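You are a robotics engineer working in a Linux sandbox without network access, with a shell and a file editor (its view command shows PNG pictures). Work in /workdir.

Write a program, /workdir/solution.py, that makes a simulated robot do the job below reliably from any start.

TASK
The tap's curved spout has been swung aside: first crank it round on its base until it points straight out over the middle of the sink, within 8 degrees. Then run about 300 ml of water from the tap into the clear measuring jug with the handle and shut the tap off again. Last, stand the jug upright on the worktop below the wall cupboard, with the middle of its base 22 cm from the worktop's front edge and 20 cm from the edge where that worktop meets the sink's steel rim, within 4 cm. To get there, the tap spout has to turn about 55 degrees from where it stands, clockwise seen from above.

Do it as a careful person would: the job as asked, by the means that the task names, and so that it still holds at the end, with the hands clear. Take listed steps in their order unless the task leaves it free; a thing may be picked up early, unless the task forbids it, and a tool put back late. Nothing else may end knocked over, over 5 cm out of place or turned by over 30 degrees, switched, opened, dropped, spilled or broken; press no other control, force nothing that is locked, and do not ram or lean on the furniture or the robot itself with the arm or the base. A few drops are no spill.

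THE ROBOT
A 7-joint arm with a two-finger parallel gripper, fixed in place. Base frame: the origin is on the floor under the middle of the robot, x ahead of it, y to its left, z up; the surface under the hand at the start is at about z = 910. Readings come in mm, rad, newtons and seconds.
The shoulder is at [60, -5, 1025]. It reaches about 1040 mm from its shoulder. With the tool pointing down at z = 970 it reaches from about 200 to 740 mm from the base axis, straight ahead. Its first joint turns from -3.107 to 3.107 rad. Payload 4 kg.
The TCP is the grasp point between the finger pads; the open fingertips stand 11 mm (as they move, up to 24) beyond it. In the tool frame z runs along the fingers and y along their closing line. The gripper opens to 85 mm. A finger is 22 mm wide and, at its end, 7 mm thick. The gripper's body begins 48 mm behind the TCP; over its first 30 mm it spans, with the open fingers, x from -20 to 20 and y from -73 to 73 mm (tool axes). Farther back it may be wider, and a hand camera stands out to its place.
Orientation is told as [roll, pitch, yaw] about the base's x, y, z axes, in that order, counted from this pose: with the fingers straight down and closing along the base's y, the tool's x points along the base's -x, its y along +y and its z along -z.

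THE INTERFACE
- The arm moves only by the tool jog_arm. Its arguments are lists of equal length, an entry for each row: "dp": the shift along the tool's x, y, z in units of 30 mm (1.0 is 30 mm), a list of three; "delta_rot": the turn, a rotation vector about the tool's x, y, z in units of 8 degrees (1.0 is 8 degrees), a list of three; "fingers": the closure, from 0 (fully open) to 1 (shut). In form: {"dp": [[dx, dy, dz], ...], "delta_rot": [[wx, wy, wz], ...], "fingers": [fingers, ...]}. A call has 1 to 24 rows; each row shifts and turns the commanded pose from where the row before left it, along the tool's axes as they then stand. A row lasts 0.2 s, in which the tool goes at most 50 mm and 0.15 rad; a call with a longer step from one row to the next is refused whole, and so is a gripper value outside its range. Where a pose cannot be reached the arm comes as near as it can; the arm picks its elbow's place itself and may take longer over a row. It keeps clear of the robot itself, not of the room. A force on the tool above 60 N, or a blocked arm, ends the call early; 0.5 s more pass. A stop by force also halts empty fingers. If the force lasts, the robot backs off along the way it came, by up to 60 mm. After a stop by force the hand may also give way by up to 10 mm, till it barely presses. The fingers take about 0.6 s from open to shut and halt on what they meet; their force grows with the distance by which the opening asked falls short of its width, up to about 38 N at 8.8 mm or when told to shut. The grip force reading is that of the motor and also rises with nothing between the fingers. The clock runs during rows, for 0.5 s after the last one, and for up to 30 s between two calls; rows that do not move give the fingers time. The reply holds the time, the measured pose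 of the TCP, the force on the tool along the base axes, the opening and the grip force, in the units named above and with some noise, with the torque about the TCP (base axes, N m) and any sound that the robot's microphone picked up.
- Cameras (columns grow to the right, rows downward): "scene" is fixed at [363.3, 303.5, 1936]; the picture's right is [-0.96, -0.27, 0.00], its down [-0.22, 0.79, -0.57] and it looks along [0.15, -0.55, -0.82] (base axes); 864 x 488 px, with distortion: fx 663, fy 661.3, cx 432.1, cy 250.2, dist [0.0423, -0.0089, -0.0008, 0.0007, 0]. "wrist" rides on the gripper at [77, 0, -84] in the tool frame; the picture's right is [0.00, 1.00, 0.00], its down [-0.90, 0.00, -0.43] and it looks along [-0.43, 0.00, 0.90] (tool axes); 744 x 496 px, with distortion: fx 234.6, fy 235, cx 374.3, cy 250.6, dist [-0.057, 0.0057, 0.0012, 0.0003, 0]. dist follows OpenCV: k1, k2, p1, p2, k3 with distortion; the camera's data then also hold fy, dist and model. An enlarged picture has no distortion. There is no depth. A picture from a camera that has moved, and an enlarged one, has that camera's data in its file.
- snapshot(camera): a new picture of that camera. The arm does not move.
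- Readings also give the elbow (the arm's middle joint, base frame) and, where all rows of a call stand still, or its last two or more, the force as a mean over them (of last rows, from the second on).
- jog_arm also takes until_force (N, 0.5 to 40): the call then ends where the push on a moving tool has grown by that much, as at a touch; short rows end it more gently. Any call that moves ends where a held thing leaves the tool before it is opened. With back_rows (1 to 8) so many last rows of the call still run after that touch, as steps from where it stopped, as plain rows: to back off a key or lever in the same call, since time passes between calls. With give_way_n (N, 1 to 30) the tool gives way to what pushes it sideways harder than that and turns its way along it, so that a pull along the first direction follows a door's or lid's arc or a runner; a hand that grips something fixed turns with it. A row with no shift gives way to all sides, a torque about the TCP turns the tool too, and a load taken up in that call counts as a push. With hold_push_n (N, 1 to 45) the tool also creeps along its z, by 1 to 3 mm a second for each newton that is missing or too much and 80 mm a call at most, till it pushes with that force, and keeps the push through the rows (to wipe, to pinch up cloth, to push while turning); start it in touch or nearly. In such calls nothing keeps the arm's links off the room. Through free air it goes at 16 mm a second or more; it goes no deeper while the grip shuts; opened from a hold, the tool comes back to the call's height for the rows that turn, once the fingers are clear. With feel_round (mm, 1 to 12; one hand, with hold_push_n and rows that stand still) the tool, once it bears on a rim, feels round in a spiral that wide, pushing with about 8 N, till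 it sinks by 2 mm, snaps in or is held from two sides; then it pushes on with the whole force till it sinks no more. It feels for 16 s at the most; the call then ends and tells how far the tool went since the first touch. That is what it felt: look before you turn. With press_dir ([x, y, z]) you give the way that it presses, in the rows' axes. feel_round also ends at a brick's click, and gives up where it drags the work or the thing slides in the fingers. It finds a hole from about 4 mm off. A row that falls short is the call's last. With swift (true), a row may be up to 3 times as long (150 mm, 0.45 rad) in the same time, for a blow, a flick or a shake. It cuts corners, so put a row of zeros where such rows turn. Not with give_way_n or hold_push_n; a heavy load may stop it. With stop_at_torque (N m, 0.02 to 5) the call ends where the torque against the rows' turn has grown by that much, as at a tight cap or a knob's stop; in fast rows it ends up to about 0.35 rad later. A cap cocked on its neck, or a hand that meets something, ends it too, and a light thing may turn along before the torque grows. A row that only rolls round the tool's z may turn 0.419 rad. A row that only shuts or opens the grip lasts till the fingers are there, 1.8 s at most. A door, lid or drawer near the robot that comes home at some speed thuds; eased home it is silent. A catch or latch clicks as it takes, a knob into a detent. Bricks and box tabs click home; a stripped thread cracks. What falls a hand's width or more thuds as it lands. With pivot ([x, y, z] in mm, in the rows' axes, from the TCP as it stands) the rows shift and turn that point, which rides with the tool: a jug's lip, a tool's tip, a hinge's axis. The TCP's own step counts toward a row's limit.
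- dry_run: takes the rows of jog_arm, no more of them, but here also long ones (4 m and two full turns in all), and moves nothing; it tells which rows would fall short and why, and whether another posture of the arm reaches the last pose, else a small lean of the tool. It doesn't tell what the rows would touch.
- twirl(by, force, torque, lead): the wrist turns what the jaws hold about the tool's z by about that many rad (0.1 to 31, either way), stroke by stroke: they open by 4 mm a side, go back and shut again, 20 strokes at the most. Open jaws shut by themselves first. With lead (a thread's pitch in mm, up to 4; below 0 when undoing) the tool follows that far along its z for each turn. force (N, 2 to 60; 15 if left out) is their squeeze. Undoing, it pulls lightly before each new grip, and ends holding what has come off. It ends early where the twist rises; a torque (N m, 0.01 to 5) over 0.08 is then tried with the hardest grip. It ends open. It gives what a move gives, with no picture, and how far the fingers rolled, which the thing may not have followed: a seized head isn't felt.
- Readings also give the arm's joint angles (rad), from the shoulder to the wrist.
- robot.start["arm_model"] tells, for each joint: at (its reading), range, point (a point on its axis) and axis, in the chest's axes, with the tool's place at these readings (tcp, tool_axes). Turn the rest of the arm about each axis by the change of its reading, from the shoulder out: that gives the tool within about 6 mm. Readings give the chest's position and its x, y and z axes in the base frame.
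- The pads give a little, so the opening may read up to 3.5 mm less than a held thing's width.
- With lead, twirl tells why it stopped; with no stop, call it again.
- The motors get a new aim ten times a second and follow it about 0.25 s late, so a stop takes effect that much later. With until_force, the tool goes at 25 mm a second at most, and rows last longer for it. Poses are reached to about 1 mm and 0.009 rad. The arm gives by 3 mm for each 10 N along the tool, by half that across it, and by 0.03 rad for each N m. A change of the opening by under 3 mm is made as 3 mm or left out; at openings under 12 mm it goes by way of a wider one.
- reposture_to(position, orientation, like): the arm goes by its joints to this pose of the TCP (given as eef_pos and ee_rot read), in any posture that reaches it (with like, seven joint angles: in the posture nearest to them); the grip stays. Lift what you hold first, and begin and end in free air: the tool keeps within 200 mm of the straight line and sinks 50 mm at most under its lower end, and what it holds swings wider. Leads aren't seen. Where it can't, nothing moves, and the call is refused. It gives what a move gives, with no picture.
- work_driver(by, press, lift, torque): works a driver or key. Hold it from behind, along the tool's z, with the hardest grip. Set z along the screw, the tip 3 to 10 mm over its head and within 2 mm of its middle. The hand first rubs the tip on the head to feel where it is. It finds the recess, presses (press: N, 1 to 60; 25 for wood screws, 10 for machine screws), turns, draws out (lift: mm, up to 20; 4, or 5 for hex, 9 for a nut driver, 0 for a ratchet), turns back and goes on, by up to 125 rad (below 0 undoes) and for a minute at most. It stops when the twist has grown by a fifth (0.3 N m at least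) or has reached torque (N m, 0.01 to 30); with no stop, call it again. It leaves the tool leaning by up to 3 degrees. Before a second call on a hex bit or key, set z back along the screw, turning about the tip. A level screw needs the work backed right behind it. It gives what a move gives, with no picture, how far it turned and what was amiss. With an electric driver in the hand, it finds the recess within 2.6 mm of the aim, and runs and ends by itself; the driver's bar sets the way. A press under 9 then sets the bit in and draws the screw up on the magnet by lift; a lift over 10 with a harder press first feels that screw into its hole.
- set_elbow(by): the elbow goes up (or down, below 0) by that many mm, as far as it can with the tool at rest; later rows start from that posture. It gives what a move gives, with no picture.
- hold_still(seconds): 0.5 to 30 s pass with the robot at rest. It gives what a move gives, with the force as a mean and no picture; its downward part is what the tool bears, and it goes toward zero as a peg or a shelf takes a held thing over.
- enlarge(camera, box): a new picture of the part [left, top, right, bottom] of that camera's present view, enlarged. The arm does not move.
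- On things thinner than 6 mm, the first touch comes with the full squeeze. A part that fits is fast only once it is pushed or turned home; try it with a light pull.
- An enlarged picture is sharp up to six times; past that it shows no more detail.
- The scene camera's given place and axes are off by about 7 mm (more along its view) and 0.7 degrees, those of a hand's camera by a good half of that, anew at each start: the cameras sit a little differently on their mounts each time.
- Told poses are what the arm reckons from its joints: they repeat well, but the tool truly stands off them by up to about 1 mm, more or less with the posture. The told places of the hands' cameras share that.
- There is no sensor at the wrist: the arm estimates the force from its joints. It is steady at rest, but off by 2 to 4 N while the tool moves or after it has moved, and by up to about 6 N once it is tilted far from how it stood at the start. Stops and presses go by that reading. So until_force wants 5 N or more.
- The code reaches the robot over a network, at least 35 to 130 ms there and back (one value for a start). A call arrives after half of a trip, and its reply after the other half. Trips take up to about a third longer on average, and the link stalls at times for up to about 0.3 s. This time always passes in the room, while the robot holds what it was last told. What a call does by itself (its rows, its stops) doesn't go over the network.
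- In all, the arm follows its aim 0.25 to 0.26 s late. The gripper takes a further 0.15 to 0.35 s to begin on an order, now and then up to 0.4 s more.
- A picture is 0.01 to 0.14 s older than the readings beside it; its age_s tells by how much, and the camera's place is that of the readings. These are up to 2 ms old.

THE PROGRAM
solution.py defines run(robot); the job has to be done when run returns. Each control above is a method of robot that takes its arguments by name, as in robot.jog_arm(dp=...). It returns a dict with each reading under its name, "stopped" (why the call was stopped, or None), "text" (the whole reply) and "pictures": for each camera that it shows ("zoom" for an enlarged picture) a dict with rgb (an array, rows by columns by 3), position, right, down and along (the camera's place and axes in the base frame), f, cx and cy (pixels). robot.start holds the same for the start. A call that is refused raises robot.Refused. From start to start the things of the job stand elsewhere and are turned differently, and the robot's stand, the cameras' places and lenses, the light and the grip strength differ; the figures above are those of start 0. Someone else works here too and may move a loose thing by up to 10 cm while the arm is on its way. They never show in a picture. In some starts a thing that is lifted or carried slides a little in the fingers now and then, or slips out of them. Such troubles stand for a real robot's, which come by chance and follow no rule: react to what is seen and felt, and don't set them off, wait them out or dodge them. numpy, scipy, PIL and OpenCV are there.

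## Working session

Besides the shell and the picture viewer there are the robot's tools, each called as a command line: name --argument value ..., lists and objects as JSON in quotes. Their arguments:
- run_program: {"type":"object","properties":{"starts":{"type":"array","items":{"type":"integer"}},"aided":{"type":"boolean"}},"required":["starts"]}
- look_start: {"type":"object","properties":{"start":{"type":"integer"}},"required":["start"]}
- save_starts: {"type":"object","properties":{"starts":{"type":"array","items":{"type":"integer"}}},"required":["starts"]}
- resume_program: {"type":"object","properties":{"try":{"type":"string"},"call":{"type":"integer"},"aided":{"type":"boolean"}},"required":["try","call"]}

Start 0 reads:
time_s: 0.0
eef_pos: [335.4, -170.7, 1255.6]
ee_rot: [-0.002, 0.0, 0.0]
contact_force: [0.0, 0.0, 0.0]
torque: [0.0, 0.0, 0.0]
finger_gap: 85.3
gripper_force: 0.0
joint angles: [-0.082, 0.073, 0.546, 1.112, -0.04, 1.965, -2.529]
elbow: [93.9, -9.1, 1444.1]
chest position: [-0.0, -0.2, 1024.5]
chest axes: [[1.0, 0.0, 0.0], [0.0, 1.0, 0.0], [0.0, 0.0, 1.0]]
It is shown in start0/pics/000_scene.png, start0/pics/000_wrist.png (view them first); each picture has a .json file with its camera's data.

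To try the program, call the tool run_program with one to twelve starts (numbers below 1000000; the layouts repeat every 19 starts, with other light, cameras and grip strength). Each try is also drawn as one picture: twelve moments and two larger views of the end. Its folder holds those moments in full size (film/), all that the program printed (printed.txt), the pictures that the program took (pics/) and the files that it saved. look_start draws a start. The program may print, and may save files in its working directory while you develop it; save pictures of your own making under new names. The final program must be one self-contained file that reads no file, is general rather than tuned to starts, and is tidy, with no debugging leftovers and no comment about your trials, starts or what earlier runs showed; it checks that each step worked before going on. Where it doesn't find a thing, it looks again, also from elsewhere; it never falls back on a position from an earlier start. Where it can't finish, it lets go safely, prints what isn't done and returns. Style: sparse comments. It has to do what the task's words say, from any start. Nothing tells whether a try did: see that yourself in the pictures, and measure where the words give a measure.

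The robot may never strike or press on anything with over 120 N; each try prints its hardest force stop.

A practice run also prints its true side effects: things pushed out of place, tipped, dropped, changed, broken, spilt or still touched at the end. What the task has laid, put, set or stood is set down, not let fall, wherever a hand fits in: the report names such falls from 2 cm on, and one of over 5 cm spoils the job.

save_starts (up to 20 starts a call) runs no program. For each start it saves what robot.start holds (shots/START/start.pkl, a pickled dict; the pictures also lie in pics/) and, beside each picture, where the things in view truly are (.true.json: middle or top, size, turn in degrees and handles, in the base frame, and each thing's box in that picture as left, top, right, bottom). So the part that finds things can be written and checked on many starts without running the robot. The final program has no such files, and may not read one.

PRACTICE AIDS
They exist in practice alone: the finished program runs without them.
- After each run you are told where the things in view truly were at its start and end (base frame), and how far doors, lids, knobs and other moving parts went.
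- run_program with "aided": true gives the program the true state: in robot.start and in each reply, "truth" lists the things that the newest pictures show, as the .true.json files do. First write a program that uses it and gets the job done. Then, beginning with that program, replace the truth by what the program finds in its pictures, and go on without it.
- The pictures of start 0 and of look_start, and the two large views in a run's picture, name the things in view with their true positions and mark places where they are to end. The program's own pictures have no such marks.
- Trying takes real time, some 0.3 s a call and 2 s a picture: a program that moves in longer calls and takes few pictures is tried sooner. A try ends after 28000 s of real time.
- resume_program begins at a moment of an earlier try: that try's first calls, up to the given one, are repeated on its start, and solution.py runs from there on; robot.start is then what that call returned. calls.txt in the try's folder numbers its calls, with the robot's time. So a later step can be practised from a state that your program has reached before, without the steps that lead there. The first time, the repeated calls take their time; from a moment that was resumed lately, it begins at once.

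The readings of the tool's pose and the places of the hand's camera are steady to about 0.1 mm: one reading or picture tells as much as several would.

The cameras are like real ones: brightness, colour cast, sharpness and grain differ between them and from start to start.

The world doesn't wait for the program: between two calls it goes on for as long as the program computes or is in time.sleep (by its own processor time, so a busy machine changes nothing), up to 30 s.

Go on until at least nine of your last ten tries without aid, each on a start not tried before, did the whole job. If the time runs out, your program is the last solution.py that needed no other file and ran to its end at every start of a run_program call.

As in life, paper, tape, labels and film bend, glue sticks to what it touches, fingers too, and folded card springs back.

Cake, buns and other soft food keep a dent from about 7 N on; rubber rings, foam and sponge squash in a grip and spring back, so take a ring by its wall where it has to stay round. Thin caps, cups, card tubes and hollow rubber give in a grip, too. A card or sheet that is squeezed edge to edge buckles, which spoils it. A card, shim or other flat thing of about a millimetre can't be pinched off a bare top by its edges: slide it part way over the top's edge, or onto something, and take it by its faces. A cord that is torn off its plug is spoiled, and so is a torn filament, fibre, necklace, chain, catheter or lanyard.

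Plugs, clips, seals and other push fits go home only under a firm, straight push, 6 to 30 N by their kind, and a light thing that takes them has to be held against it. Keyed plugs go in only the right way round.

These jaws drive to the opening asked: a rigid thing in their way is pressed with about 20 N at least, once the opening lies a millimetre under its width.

```bash
cd /workdir; ls -laR . | head -50; cat start0/pics/*.json; nproc; free -g; python3 -c "import cv2, scipy, numpy; print(cv2.__version__, scipy.__version__, numpy.__version__)"; pip list 2>/dev/null
```

```text
.:
total 16
drwxr-xr-x  4 agent agent 4096 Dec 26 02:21 .
drwxr-xr-x 22 root  root  4096 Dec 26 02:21 ..
drwxr-xr-x  2 agent agent 4096 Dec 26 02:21 pics
drwxr-xr-x  3 agent agent 4096 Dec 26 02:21 start0

./pics:
total 8
drwxr-xr-x 2 agent agent 4096 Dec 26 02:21 .
drwxr-xr-x 4 agent agent 4096 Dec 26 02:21 ..

./start0:
total 12
drwxr-xr-x 3 agent agent 4096 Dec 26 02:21 .
drwxr-xr-x 4 agent agent 4096 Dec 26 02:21 ..
drwxr-xr-x 2 agent agent 4096 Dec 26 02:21 pics

./start0/pics:
total 1104
drwxr-xr-x 2 agent agent   4096 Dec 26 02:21 .
drwxr-xr-x 3 agent agent   4096 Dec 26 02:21 ..
-rw-r--r-- 1 agent agent    275 Jan  1  1970 000_scene.json
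-rw-r--r-- 1 agent agent 660916 Jan  1  1970 000_scene.png
-rw-r--r-- 1 agent agent    269 Jan  1  1970 000_wrist.json
-rw-r--r-- 1 agent agent 447118 Jan  1  1970 000_wrist.png
{"position": [363.3, 303.5, 1936.0], "right": [-0.9641, -0.2655, 0.0], "down": [-0.218, 0.7918, -0.5706], "along": [0.1515, -0.5501, -0.8212], "f": 663.0, "cx": 432.1, "cy": 250.2, "fy": 661.3, "dist": [0.0423, -0.0089, -0.0008, 0.0007, 0], "model": "radial", "age_s": 0.124}{"position": [259.7, -170.6, 1338.3], "right": [-0.002, 1.0, -0.002], "down": [0.903, 0.0027, 0.4297], "along": [0.4297, -0.0009, -0.903], "f": 234.6, "cx": 374.3, "cy": 250.6, "fy": 235.0, "dist": [-0.057, 0.0057, 0.0012, 0.0003, 0], "model": "radial", "age_s": 0.111}2
               total        used        free      shared  buff/cache   available
Mem:               3           0           3           0           0           3
Swap:              0           0           0
4.12.0 1.16.1 2.3.5
```

View /workdir/start0/pics/000_scene.png

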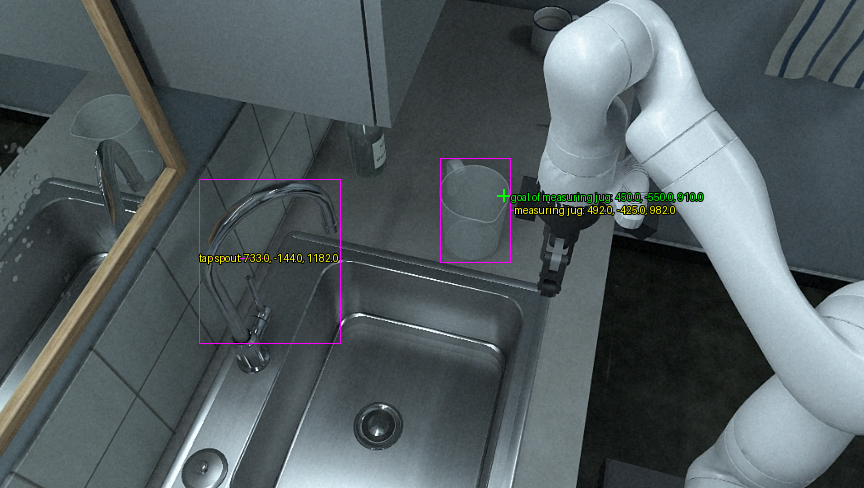

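View /workdir/start0/pics/000_wrist.png

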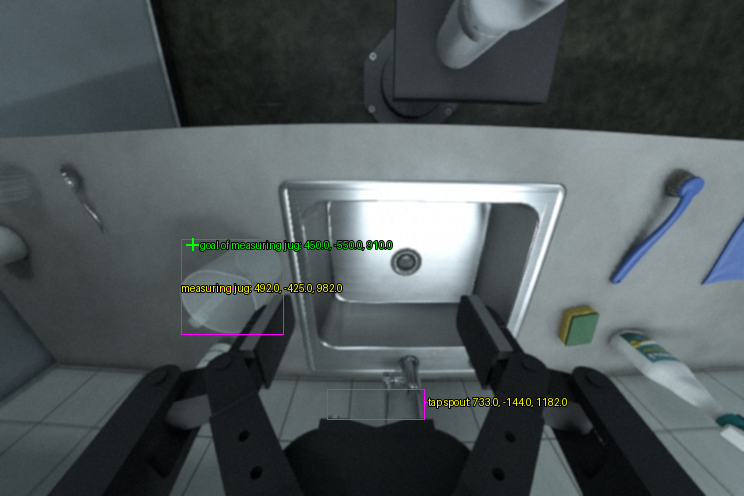

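save_starts --starts '[0,1,2,3,4,5,6,7,8,9,10,11,12,13,14,15,16,17,18]'

```text
shots/0: start.pkl, pics/000_scene.true.json, pics/000_wrist.true.json
shots/1: start.pkl, pics/000_scene.true.json, pics/000_wrist.true.json
shots/2: start.pkl, pics/000_scene.true.json, pics/000_wrist.true.json
shots/3: start.pkl, pics/000_scene.true.json, pics/000_wrist.true.json
shots/4: start.pkl, pics/000_scene.true.json, pics/000_wrist.true.json
shots/5: start.pkl, pics/000_scene.true.json, pics/000_wrist.true.json
shots/6: start.pkl, pics/000_scene.true.json, pics/000_wrist.true.json
shots/7: start.pkl, pics/000_scene.true.json, pics/000_wrist.true.json
shots/8: start.pkl, pics/000_scene.true.json, pics/000_wrist.true.json
shots/9: start.pkl, pics/000_scene.true.json, pics/000_wrist.true.json
shots/10: start.pkl, pics/000_scene.true.json, pics/000_wrist.true.json
shots/11: start.pkl, pics/000_scene.true.json, pics/000_wrist.true.json
shots/12: start.pkl, pics/000_scene.true.json, pics/000_wrist.true.json
shots/13: start.pkl, pics/000_scene.true.json, pics/000_wrist.true.json
shots/14: start.pkl, pics/000_scene.true.json, pics/000_wrist.true.json
shots/15: start.pkl, pics/000_scene.true.json, pics/000_wrist.true.json
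shots/16: start.pkl, pics/000_scene.true.json, pics/000_wrist.true.json
shots/17: start.pkl, pics/000_scene.true.json, pics/000_wrist.true.json
shots/18: start.pkl, pics/000_scene.true.json, pics/000_wrist.true.json
```

```bash
cd /workdir; ls shots/0 shots/0/pics; cat shots/0/pics/*.true.json; python3 -c "
import pickle
d=pickle.load(open('shots/0/start.pkl','rb'))
for k,v in d.items():
    if k=='pictures':
        for c,p in v.items(): print(c,{a:(b.shape if a=='rgb' else b) for a,b in p.items()})
    else: print(k,':',v)
"
```

```text
shots/0:
pics
start.pkl

shots/0/pics:
000_scene.json
000_scene.png
000_scene.true.json
000_wrist.json
000_wrist.png
000_wrist.true.json
{"time_s": 0.0, "things": [{"name": "tap spout", "centre": [733.0, -144.0, 1182.0], "handles": [[669.0, -236.0, 1146.0]], "moves": "turns", "axis": [0.0, 0.0, 1.0], "pivot": [778.0, -80.0, 1002.0], "now": 55.0, "shut_open": [0.0, 60.0], "box": [199, 179, 340, 343]}, {"name": "measuring jug", "centre": [492.0, -425.0, 982.0], "size": [173.0, 120.0, 145.0], "yaw": -53.0, "tilt": 0, "foot_top_z": [910.0, 1055.0], "handles": [[540.0, -489.0, 990.0]], "box": [440, 158, 510, 262]}, {"name": "right sink unit worktop", "top": [538.0, -752.0, 910.0], "size": [747.0, 596.0], "yaw": -90.0}]}{"time_s": 0.0, "things": [{"name": "tap spout", "centre": [733.0, -144.0, 1182.0], "handles": [[669.0, -236.0, 1146.0]], "moves": "turns", "axis": [0.0, 0.0, 1.0], "pivot": [778.0, -80.0, 1002.0], "now": 55.0, "shut_open": [0.0, 60.0], "box": [327, 389, 424, 419]}, {"name": "measuring jug", "centre": [492.0, -425.0, 982.0], "size": [173.0, 120.0, 145.0], "yaw": -53.0, "tilt": 0, "foot_top_z": [910.0, 1055.0], "handles": [[540.0, -489.0, 990.0]], "box": [181, 239, 283, 334]}, {"name": "right sink unit worktop", "top": [538.0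, -752.0, 910.0], "size": [747.0, 596.0], "yaw": -90.0}]}stopped : None
text : time_s: 0.0
eef_pos: [335.4, -170.7, 1255.6]
ee_rot: [-0.002, 0.0, 0.0]
contact_force: [0.0, 0.0, 0.0]
torque: [0.0, 0.0, 0.0]
finger_gap: 85.3
gripper_force: 0.0
joint angles: [-0.082, 0.073, 0.546, 1.112, -0.04, 1.965, -2.529]
elbow: [93.9, -9.1, 1444.1]
chest position: [-0.0, -0.2, 1024.5]
chest axes: [[1.0, 0.0, 0.0], [0.0, 1.0, 0.0], [0.0, 0.0, 1.0]]
time_s : 0.0
eef_pos : [335.4, -170.7, 1255.6]
ee_rot : [-0.002, 0.0, 0.0]
contact_force : [0.0, 0.0, 0.0]
torque : [0.0, 0.0, 0.0]
finger_gap : 85.3
gripper_force : 0.0
joint angles : [-0.082, 0.073, 0.546, 1.112, -0.04, 1.965, -2.529]
elbow : [93.9, -9.1, 1444.1]
chest position : [-0.0, -0.2, 1024.5]
chest axes : [[1.0, 0.0, 0.0], [0.0, 1.0, 0.0], [0.0, 0.0, 1.0]]
scene {'position': array([ 363.3,  303.5, 1936. ]), 'right': array([-0.9641, -0.2655,  0.    ]), 'down': array([-0.218 ,  0.7918, -0.5706]), 'along': array([ 0.1515, -0.5501, -0.8212]), 'f': 663.0, 'cx': 432.1, 'cy': 250.2, 'fy': 661.3, 'dist': array([ 0.0423, -0.0089, -0.0008,  0.0007,  0.    ]), 'model': 'radial', 'age_s': 0.124, 'rgb': (488, 864, 3)}
wrist {'position': array([ 259.7, -170.6, 1338.3]), 'right': array([-0.002,  1.   , -0.002]), 'down': array([0.903 , 0.0027, 0.4297]), 'along': array([ 4.297e-01, -9.000e-04, -9.030e-01]), 'f': 234.6, 'cx': 374.3, 'cy': 250.6, 'fy': 235.0, 'dist': array([-0.057 ,  0.0057,  0.0012,  0.0003,  0.    ]), 'model': 'radial', 'age_s': 0.111, 'rgb': (496, 744, 3)}
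arm_model : {'at': [-0.08238, 0.07383, 0.54611, 1.1116, -0.04014, 1.96472, -2.52898], 'range': [[-3.05433, 3.05433], [-2.19911, 2.19911], [-3.05433, 3.05433], [0.03491, 2.53073], [-3.05433, 3.05433], [-2.04204, 2.04204], [-3.05433, 3.05433]], 'point': [[60.0, 0.0, -128.4], [59.6, -5.4, 0.0], [74.5, -13.0, 209.8], [93.7, -9.1, 419.4], [254.9, -114.3, 499.5], [335.1, -170.2, 540.3], [335.3, -170.4, 372.9]], 'axis': [[0.0, 0.0, 1.0], [0.0822, 0.9966, 0.0], [-0.0735, 0.0061, -0.9973], [0.5864, 0.8091, -0.0383], [-0.7557, 0.5295, -0.3855], [0.5742, 0.8187, -0.0013], [-0.0007, 0.0021, 1.0]], 'slides': [False, False, False, False, False, False, False], 'tcp': [335.4, -170.7, 230.8], 'tool_axes': [[-1.0, -0.0009, -0.0007], [-0.0009, 1.0, -0.0021], [0.0007, -0.0021, -1.0]]}
```

```bash
cd /workdir; for i in $(seq 0 18); do echo "== $i"; python3 -c "
import json,pickle
d=pickle.load(open('shots/$i/start.pkl','rb'))
print(d['eef_pos'],d['ee_rot'],d['chest_position'] if 'chest_position' in d else '', d['pictures']['scene']['position'])
print(json.load(open('shots/$i/pics/000_scene.true.json')))"; done
```

```text
== 0
[335.4, -170.7, 1255.6] [-0.002, 0.0, 0.0]  [ 363.3  303.5 1936. ]
{'time_s': 0.0, 'things': [{'name': 'tap spout', 'centre': [733.0, -144.0, 1182.0], 'handles': [[669.0, -236.0, 1146.0]], 'moves': 'turns', 'axis': [0.0, 0.0, 1.0], 'pivot': [778.0, -80.0, 1002.0], 'now': 55.0, 'shut_open': [0.0, 60.0], 'box': [199, 179, 340, 343]}, {'name': 'measuring jug', 'centre': [492.0, -425.0, 982.0], 'size': [173.0, 120.0, 145.0], 'yaw': -53.0, 'tilt': 0, 'foot_top_z': [910.0, 1055.0], 'handles': [[540.0, -489.0, 990.0]], 'box': [440, 158, 510, 262]}, {'name': 'right sink unit worktop', 'top': [538.0, -752.0, 910.0], 'size': [747.0, 596.0], 'yaw': -90.0}]}
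== 1
[174.0, 333.7, 1255.3] [0.0, 0.001, 0.0]  [ 173.5  508.6 2081.8]
{'time_s': 0.0, 'things': [{'name': 'tap spout', 'centre': [656.0, 452.0, 1182.0], 'handles': [[675.0, 342.0, 1146.0]], 'moves': 'turns', 'axis': [0.0, 0.0, 1.0], 'pivot': [642.0, 529.0, 1002.0], 'now': 55.0, 'shut_open': [0.0, 60.0], 'box': [200, 263, 317, 413]}, {'name': 'measuring jug', 'centre': [649.0, -53.0, 982.0], 'size': [173.0, 120.0, 145.0], 'yaw': -75.0, 'tilt': 0, 'foot_top_z': [910.0, 1055.0], 'handles': [[670.0, -131.0, 990.0]], 'box': [456, 169, 520, 260]}, {'name': 'right sink unit worktop', 'top': [948.0, -116.0, 910.0], 'size': [747.0, 596.0], 'yaw': -45.0}, {'name': 'dish brush', 'centre': [48.0, 600.0, 930.0], 'size': [250.0, 50.0, 39.0], 'yaw': -145.0, 'tilt': 0, 'foot_top_z': [910.0, 949.0], 'handles': [[101.0, 637.0, 923.0]]}]}
== 2
[320.0, -197.9, 1255.7] [0.0, 0.0, 0.002]  [ 381.4  188.6 2057.6]
{'time_s': 0.0, 'things': [{'name': 'tap spout', 'centre': [733.0, -144.0, 1182.0], 'handles': [[669.0, -235.0, 1146.0]], 'moves': 'turns', 'axis': [0.0, 0.0, 1.0], 'pivot': [778.0, -80.0, 1002.0], 'now': 55.0, 'shut_open': [0.0, 60.0], 'box': [213, 196, 335, 326]}, {'name': 'measuring jug', 'centre': [382.0, -585.0, 982.0], 'size': [173.0, 120.0, 145.0], 'yaw': -137.0, 'tilt': 0, 'foot_top_z': [910.0, 1055.0], 'handles': [[323.0, -639.0, 990.0]], 'box': [485, 99, 554, 183]}, {'name': 'right sink unit worktop', 'top': [538.0, -752.0, 910.0], 'size': [747.0, 596.0], 'yaw': -90.0}]}
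== 3
[373.1, 50.8, 1255.7] [0.002, -0.002, 0.0]  [-226.  -995.6 1988.9]
{'time_s': 0.0, 'things': [{'name': 'tap spout', 'centre': [733.0, -144.0, 1182.0], 'handles': [[669.0, -235.0, 1146.0]], 'moves': 'turns', 'axis': [0.0, 0.0, 1.0], 'pivot': [778.0, -80.0, 1002.0], 'now': 55.0, 'shut_open': [0.0, 60.0], 'box': [310, 54, 351, 138]}, {'name': 'measuring jug', 'centre': [317.0, -598.0, 982.0], 'size': [173.0, 120.0, 145.0], 'yaw': 35.0, 'tilt': 0, 'foot_top_z': [910.0, 1055.0], 'handles': [[383.0, -552.0, 990.0]], 'box': [362, 305, 432, 413]}, {'name': 'right sink unit worktop', 'top': [538.0, -752.0, 910.0], 'size': [747.0, 596.0], 'yaw': -90.0}]}
== 4
[350.2, 138.5, 1255.8] [0.002, -0.002, 0.0]  [ 126.   543.8 1943.4]
{'time_s': 0.0, 'things': [{'name': 'tap spout', 'centre': [656.0, 452.0, 1182.0], 'handles': [[675.0, 342.0, 1146.0]], 'moves': 'turns', 'axis': [0.0, 0.0, 1.0], 'pivot': [642.0, 529.0, 1002.0], 'now': 55.0, 'shut_open': [0.0, 60.0], 'box': [213, 202, 347, 370]}, {'name': 'measuring jug', 'centre': [770.0, 128.0, 982.0], 'size': [173.0, 120.0, 145.0], 'yaw': 50.0, 'tilt': 0, 'foot_top_z': [910.0, 1055.0], 'handles': [[822.0, 189.0, 990.0]], 'box': [373, 149, 469, 244]}, {'name': 'right sink unit worktop', 'top': [948.0, -116.0, 910.0], 'size': [747.0, 596.0], 'yaw': -45.0}]}
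== 5
[371.5, -60.7, 1255.7] [0.0, -0.004, 0.0]  [-627.1 -974.5 2009. ]
{'time_s': 0.0, 'things': [{'name': 'tap spout', 'centre': [783.0, -144.0, 1182.0], 'handles': [[719.0, -235.0, 1146.0]], 'moves': 'turns', 'axis': [0.0, 0.0, 1.0], 'pivot': [828.0, -80.0, 1002.0], 'now': 55.0, 'shut_open': [0.0, 60.0], 'box': [326, 116, 368, 195]}, {'name': 'measuring jug', 'centre': [534.0, -604.0, 982.0], 'size': [173.0, 120.0, 145.0], 'yaw': -100.0, 'tilt': 0, 'foot_top_z': [910.0, 1055.0], 'handles': [[520.0, -683.0, 990.0]], 'box': [439, 258, 505, 333]}, {'name': 'right sink unit worktop', 'top': [588.0, -752.0, 910.0], 'size': [747.0, 596.0], 'yaw': -90.0}]}
== 6
[272.9, 369.9, 1254.6] [0.002, -0.002, 0.0]  [ 306.4  568.8 2089. ]
{'time_s': 0.0, 'things': [{'name': 'tap spout', 'centre': [726.0, 452.0, 1182.0], 'handles': [[746.0, 342.0, 1146.0]], 'moves': 'turns', 'axis': [0.0, 0.0, 1.0], 'pivot': [713.0, 529.0, 1002.0], 'now': 55.0, 'shut_open': [0.0, 60.0], 'box': [231, 262, 337, 418]}, {'name': 'measuring jug', 'centre': [811.0, -19.0, 982.0], 'size': [173.0, 120.0, 145.0], 'yaw': 31.0, 'tilt': 0, 'foot_top_z': [910.0, 1055.0], 'handles': [[880.0, 22.0, 990.0]], 'box': [406, 138, 495, 225]}, {'name': 'right sink unit worktop', 'top': [1019.0, -116.0, 910.0], 'size': [747.0, 596.0], 'yaw': -45.0}, {'name': 'dish brush', 'centre': [119.0, 600.0, 930.0], 'size': [250.0, 50.0, 39.0], 'yaw': -145.0, 'tilt': 0, 'foot_top_z': [910.0, 949.0], 'handles': [[172.0, 637.0, 923.0]]}]}
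== 7
[338.2, 164.6, 1256.5] [0.002, 0.0, 0.0]  [ 105.   549.9 1893.3]
{'time_s': 0.0, 'things': [{'name': 'tap spout', 'centre': [691.0, 417.0, 1182.0], 'handles': [[710.0, 306.0, 1146.0]], 'moves': 'turns', 'axis': [0.0, 0.0, 1.0], 'pivot': [677.0, 494.0, 1002.0], 'now': 55.0, 'shut_open': [0.0, 60.0], 'box': [165, 218, 306, 404]}, {'name': 'measuring jug', 'centre': [711.0, -142.0, 982.0], 'size': [173.0, 120.0, 145.0], 'yaw': -98.0, 'tilt': 0, 'foot_top_z': [910.0, 1055.0], 'handles': [[700.0, -221.0, 990.0]], 'box': [470, 146, 550, 241]}, {'name': 'right sink unit worktop', 'top': [983.0, -152.0, 910.0], 'size': [747.0, 596.0], 'yaw': -45.0}]}
== 8
[371.2, -63.9, 1255.5] [-0.002, -0.002, 0.0]  [-412.5 -807.1 2336.2]
{'time_s': 0.0, 'things': [{'name': 'tap spout', 'centre': [733.0, -144.0, 1182.0], 'handles': [[669.0, -236.0, 1146.0]], 'moves': 'turns', 'axis': [0.0, 0.0, 1.0], 'pivot': [778.0, -80.0, 1002.0], 'now': 55.0, 'shut_open': [0.0, 60.0], 'box': [314, 101, 364, 169]}, {'name': 'measuring jug', 'centre': [490.0, -508.0, 982.0], 'size': [173.0, 120.0, 145.0], 'yaw': 18.0, 'tilt': 0, 'foot_top_z': [910.0, 1055.0], 'handles': [[566.0, -483.0, 990.0]], 'box': [411, 239, 462, 316]}, {'name': 'right sink unit worktop', 'top': [538.0, -752.0, 910.0], 'size': [747.0, 596.0], 'yaw': -90.0}]}
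== 9
[288.1, 242.8, 1255.1] [0.0, 0.0, 0.003]  [  60.9  440.8 1956. ]
{'time_s': 0.0, 'things': [{'name': 'tap spout', 'centre': [656.0, 452.0, 1182.0], 'handles': [[675.0, 342.0, 1146.0]], 'moves': 'turns', 'axis': [0.0, 0.0, 1.0], 'pivot': [642.0, 529.0, 1002.0], 'now': 55.0, 'shut_open': [0.0, 60.0], 'box': [170, 174, 317, 331]}, {'name': 'measuring jug', 'centre': [794.0, 79.0, 982.0], 'size': [173.0, 120.0, 145.0], 'yaw': 47.0, 'tilt': 0, 'foot_top_z': [910.0, 1055.0], 'handles': [[849.0, 138.0, 990.0]], 'box': [381, 116, 473, 210]}, {'name': 'right sink unit worktop', 'top': [948.0, -116.0, 910.0], 'size': [747.0, 596.0], 'yaw': -45.0}]}
== 10
[375.8, 6.2, 1256.0] [-0.002, -0.002, 0.0]  [ 436.   634.4 2144.2]
{'time_s': 0.0, 'things': [{'name': 'tap spout', 'centre': [733.0, -94.0, 1182.0], 'handles': [[669.0, -186.0, 1146.0]], 'moves': 'turns', 'axis': [0.0, 0.0, 1.0], 'pivot': [778.0, -30.0, 1002.0], 'now': 55.0, 'shut_open': [0.0, 60.0], 'box': [256, 240, 347, 379]}, {'name': 'measuring jug', 'centre': [451.0, -439.0, 982.0], 'size': [173.0, 120.0, 145.0], 'yaw': 65.0, 'tilt': 0, 'foot_top_z': [910.0, 1055.0], 'handles': [[486.0, -366.0, 990.0]], 'box': [430, 190, 483, 269]}, {'name': 'right sink unit worktop', 'top': [538.0, -702.0, 910.0], 'size': [747.0, 596.0], 'yaw': -90.0}]}
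== 11
[374.7, 35.3, 1255.7] [0.0, -0.002, 0.0]  [ 663.5  295.2 1973.4]
{'time_s': 0.0, 'things': [{'name': 'tap spout', 'centre': [733.0, -94.0, 1182.0], 'handles': [[669.0, -185.0, 1146.0]], 'moves': 'turns', 'axis': [0.0, 0.0, 1.0], 'pivot': [778.0, -30.0, 1002.0], 'now': 55.0, 'shut_open': [0.0, 60.0], 'box': [207, 293, 287, 493]}, {'name': 'measuring jug', 'centre': [564.0, -449.0, 982.0], 'size': [173.0, 120.0, 145.0], 'yaw': -169.0, 'tilt': 0, 'foot_top_z': [910.0, 1055.0], 'handles': [[485.0, -464.0, 990.0]], 'box': [257, 193, 340, 267]}, {'name': 'right sink unit worktop', 'top': [538.0, -702.0, 910.0], 'size': [747.0, 596.0], 'yaw': -90.0}]}
== 12
[224.5, -302.0, 1255.4] [0.0, -0.002, 0.002]  [ 381.1  578.3 2168.6]
{'time_s': 0.0, 'things': [{'name': 'tap spout', 'centre': [733.0, -144.0, 1182.0], 'handles': [[669.0, -235.0, 1146.0]], 'moves': 'turns', 'axis': [0.0, 0.0, 1.0], 'pivot': [778.0, -80.0, 1002.0], 'now': 55.0, 'shut_open': [0.0, 60.0], 'box': [255, 230, 348, 363]}, {'name': 'measuring jug', 'centre': [504.0, -592.0, 982.0], 'size': [173.0, 120.0, 145.0], 'yaw': -49.0, 'tilt': 0, 'foot_top_z': [910.0, 1055.0], 'handles': [[557.0, -652.0, 990.0]], 'box': [420, 159, 470, 233]}, {'name': 'right sink unit worktop', 'top': [538.0, -752.0, 910.0], 'size': [747.0, 596.0], 'yaw': -90.0}]}
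== 13
[363.8, 96.7, 1255.8] [0.0, 0.0, 0.0]  [ 112.9  550.1 1919.6]
{'time_s': 0.0, 'things': [{'name': 'tap spout', 'centre': [691.0, 488.0, 1182.0], 'handles': [[710.0, 377.0, 1146.0]], 'moves': 'turns', 'axis': [0.0, 0.0, 1.0], 'pivot': [677.0, 564.0, 1002.0], 'now': 55.0, 'shut_open': [0.0, 60.0], 'box': [181, 190, 325, 361]}, {'name': 'measuring jug', 'centre': [765.0, 66.0, 982.0], 'size': [173.0, 120.0, 145.0], 'yaw': -174.0, 'tilt': 0, 'foot_top_z': [910.0, 1055.0], 'handles': [[685.0, 57.0, 990.0]], 'box': [426, 133, 501, 231]}, {'name': 'right sink unit worktop', 'top': [983.0, -81.0, 910.0], 'size': [747.0, 596.0], 'yaw': -45.0}]}
== 14
[335.6, -169.7, 1255.2] [0.0, 0.002, 0.0]  [-303.3 -868.2 1988.3]
{'time_s': 0.0, 'things': [{'name': 'tap spout', 'centre': [733.0, -144.0, 1182.0], 'handles': [[669.0, -235.0, 1146.0]], 'moves': 'turns', 'axis': [0.0, 0.0, 1.0], 'pivot': [778.0, -80.0, 1002.0], 'now': 55.0, 'shut_open': [0.0, 60.0], 'box': [309, 36, 360, 126]}, {'name': 'measuring jug', 'centre': [309.0, -493.0, 982.0], 'size': [173.0, 120.0, 145.0], 'yaw': 43.0, 'tilt': 0, 'foot_top_z': [910.0, 1055.0], 'handles': [[368.0, -438.0, 990.0]], 'box': [353, 273, 421, 376]}, {'name': 'right sink unit worktop', 'top': [538.0, -752.0, 910.0], 'size': [747.0, 596.0], 'yaw': -90.0}]}
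== 15
[375.1, 24.8, 1255.7] [0.0, 0.0, 0.0]  [  38.7  437.3 1937.4]
{'time_s': 0.0, 'things': [{'name': 'tap spout', 'centre': [656.0, 452.0, 1182.0], 'handles': [[675.0, 342.0, 1146.0]], 'moves': 'turns', 'axis': [0.0, 0.0, 1.0], 'pivot': [642.0, 529.0, 1002.0], 'now': 55.0, 'shut_open': [0.0, 60.0], 'box': [163, 181, 310, 339]}, {'name': 'measuring jug', 'centre': [631.0, 31.0, 982.0], 'size': [173.0, 120.0, 145.0], 'yaw': 35.0, 'tilt': 0, 'foot_top_z': [910.0, 1055.0], 'handles': [[697.0, 77.0, 990.0]], 'box': [441, 183, 535, 280]}, {'name': 'right sink unit worktop', 'top': [948.0, -116.0, 910.0], 'size': [747.0, 596.0], 'yaw': -45.0}]}
== 16
[370.4, 65.8, 1255.3] [0.0, 0.0, 0.0]  [ 442.1 -850.6 2321.8]
{'time_s': 0.0, 'things': [{'name': 'tap spout', 'centre': [691.0, 488.0, 1182.0], 'handles': [[710.0, 377.0, 1146.0]], 'moves': 'turns', 'axis': [0.0, 0.0, 1.0], 'pivot': [677.0, 564.0, 1002.0], 'now': 55.0, 'shut_open': [0.0, 60.0], 'box': [273, 85, 321, 141]}, {'name': 'measuring jug', 'centre': [775.0, 5.0, 982.0], 'size': [173.0, 120.0, 145.0], 'yaw': 33.0, 'tilt': 0, 'foot_top_z': [910.0, 1055.0], 'handles': [[842.0, 49.0, 990.0]], 'box': [372, 228, 423, 303]}, {'name': 'right sink unit worktop', 'top': [983.0, -81.0, 910.0], 'size': [747.0, 596.0], 'yaw': -45.0}]}
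== 17
[376.3, -6.0, 1255.8] [0.0, -0.002, 0.0]  [ 319.2  346.5 1997.6]
{'time_s': 0.0, 'things': [{'name': 'tap spout', 'centre': [783.0, 56.0, 1182.0], 'handles': [[719.0, -35.0, 1146.0]], 'moves': 'turns', 'axis': [0.0, 0.0, 1.0], 'pivot': [828.0, 120.0, 1002.0], 'now': 55.0, 'shut_open': [0.0, 60.0], 'box': [213, 206, 340, 319]}, {'name': 'measuring jug', 'centre': [610.0, -491.0, 982.0], 'size': [173.0, 120.0, 145.0], 'yaw': -12.0, 'tilt': 0, 'foot_top_z': [910.0, 1055.0], 'handles': [[689.0, -508.0, 990.0]], 'box': [454, 104, 519, 181]}]}
== 18
[311.2, 211.4, 1255.5] [0.0, 0.0, 0.0]  [ 190.7  768.8 1813. ]
{'time_s': 0.0, 'things': [{'name': 'tap spout', 'centre': [656.0, 452.0, 1182.0], 'handles': [[675.0, 342.0, 1146.0]], 'moves': 'turns', 'axis': [0.0, 0.0, 1.0], 'pivot': [642.0, 529.0, 1002.0], 'now': 55.0, 'shut_open': [0.0, 60.0], 'box': [190, 261, 301, 487]}, {'name': 'measuring jug', 'centre': [636.0, -74.0, 982.0], 'size': [173.0, 120.0, 145.0], 'yaw': 43.0, 'tilt': 0, 'foot_top_z': [910.0, 1055.0], 'handles': [[695.0, -19.0, 990.0]], 'box': [410, 175, 501, 269]}, {'name': 'right sink unit worktop', 'top': [948.0, -116.0, 910.0], 'size': [747.0, 596.0], 'yaw': -45.0}]}
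```

```bash
cd /workdir; mkdir -p dev view; cat > dev/mont.py <<'E'
import sys, cv2, numpy as np
def mont(imgs, cols, out, scale=1.0, labels=None):
    ims=[]
    for i,im in enumerate(imgs):
        if isinstance(im,str): im=cv2.imread(im)
        if scale!=1: im=cv2.resize(im,None,fx=scale,fy=scale,interpolation=cv2.INTER_AREA if scale<1 else cv2.INTER_CUBIC)
        im=im.copy()
        if labels: cv2.putText(im,str(labels[i]),(5,20),0,0.6,(0,255,255),2)
        ims.append(im)
    h=max(i.shape[0] for i in ims); w=max(i.shape[1] for i in ims)
    rows=(len(ims)+cols-1)//cols
    M=np.zeros((rows*h,cols*w,3),np.uint8)
    for i,im in enumerate(ims):
        M[i//cols*h:i//cols*h+im.shape[0],i%cols*w:i%cols*w+im.shape[1]]=im
    cv2.imwrite(out,M)
if __name__=='__main__':
    mont(sys.argv[4:],int(sys.argv[2]),sys.argv[1],float(sys.argv[3]),[s.split('/')[-3][-8:]+'/'+s.split('/')[-1][:9] if s.count('/')>1 else s for s in sys.argv[4:]])
E
python3 dev/mont.py view/a.png 3 0.75 $(for i in 1 2 3 4 5 6 7 8 9; do echo shots/$i/pics/000_scene.png; done)
python3 dev/mont.py view/b.png 3 0.75 $(for i in 10 11 12 13 14 15 16 17 18; do echo shots/$i/pics/000_scene.png; done)
python3 dev/mont.py view/c.png 3 0.8 $(for i in 1 2 3 4 5 6 7 8 9; do echo shots/$i/pics/000_wrist.png; done)
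python3 dev/mont.py view/d.png 3 0.8 $(for i in 10 11 12 13 14 15 16 17 18; do echo shots/$i/pics/000_wrist.png; done)
```

```text
(no output)
```

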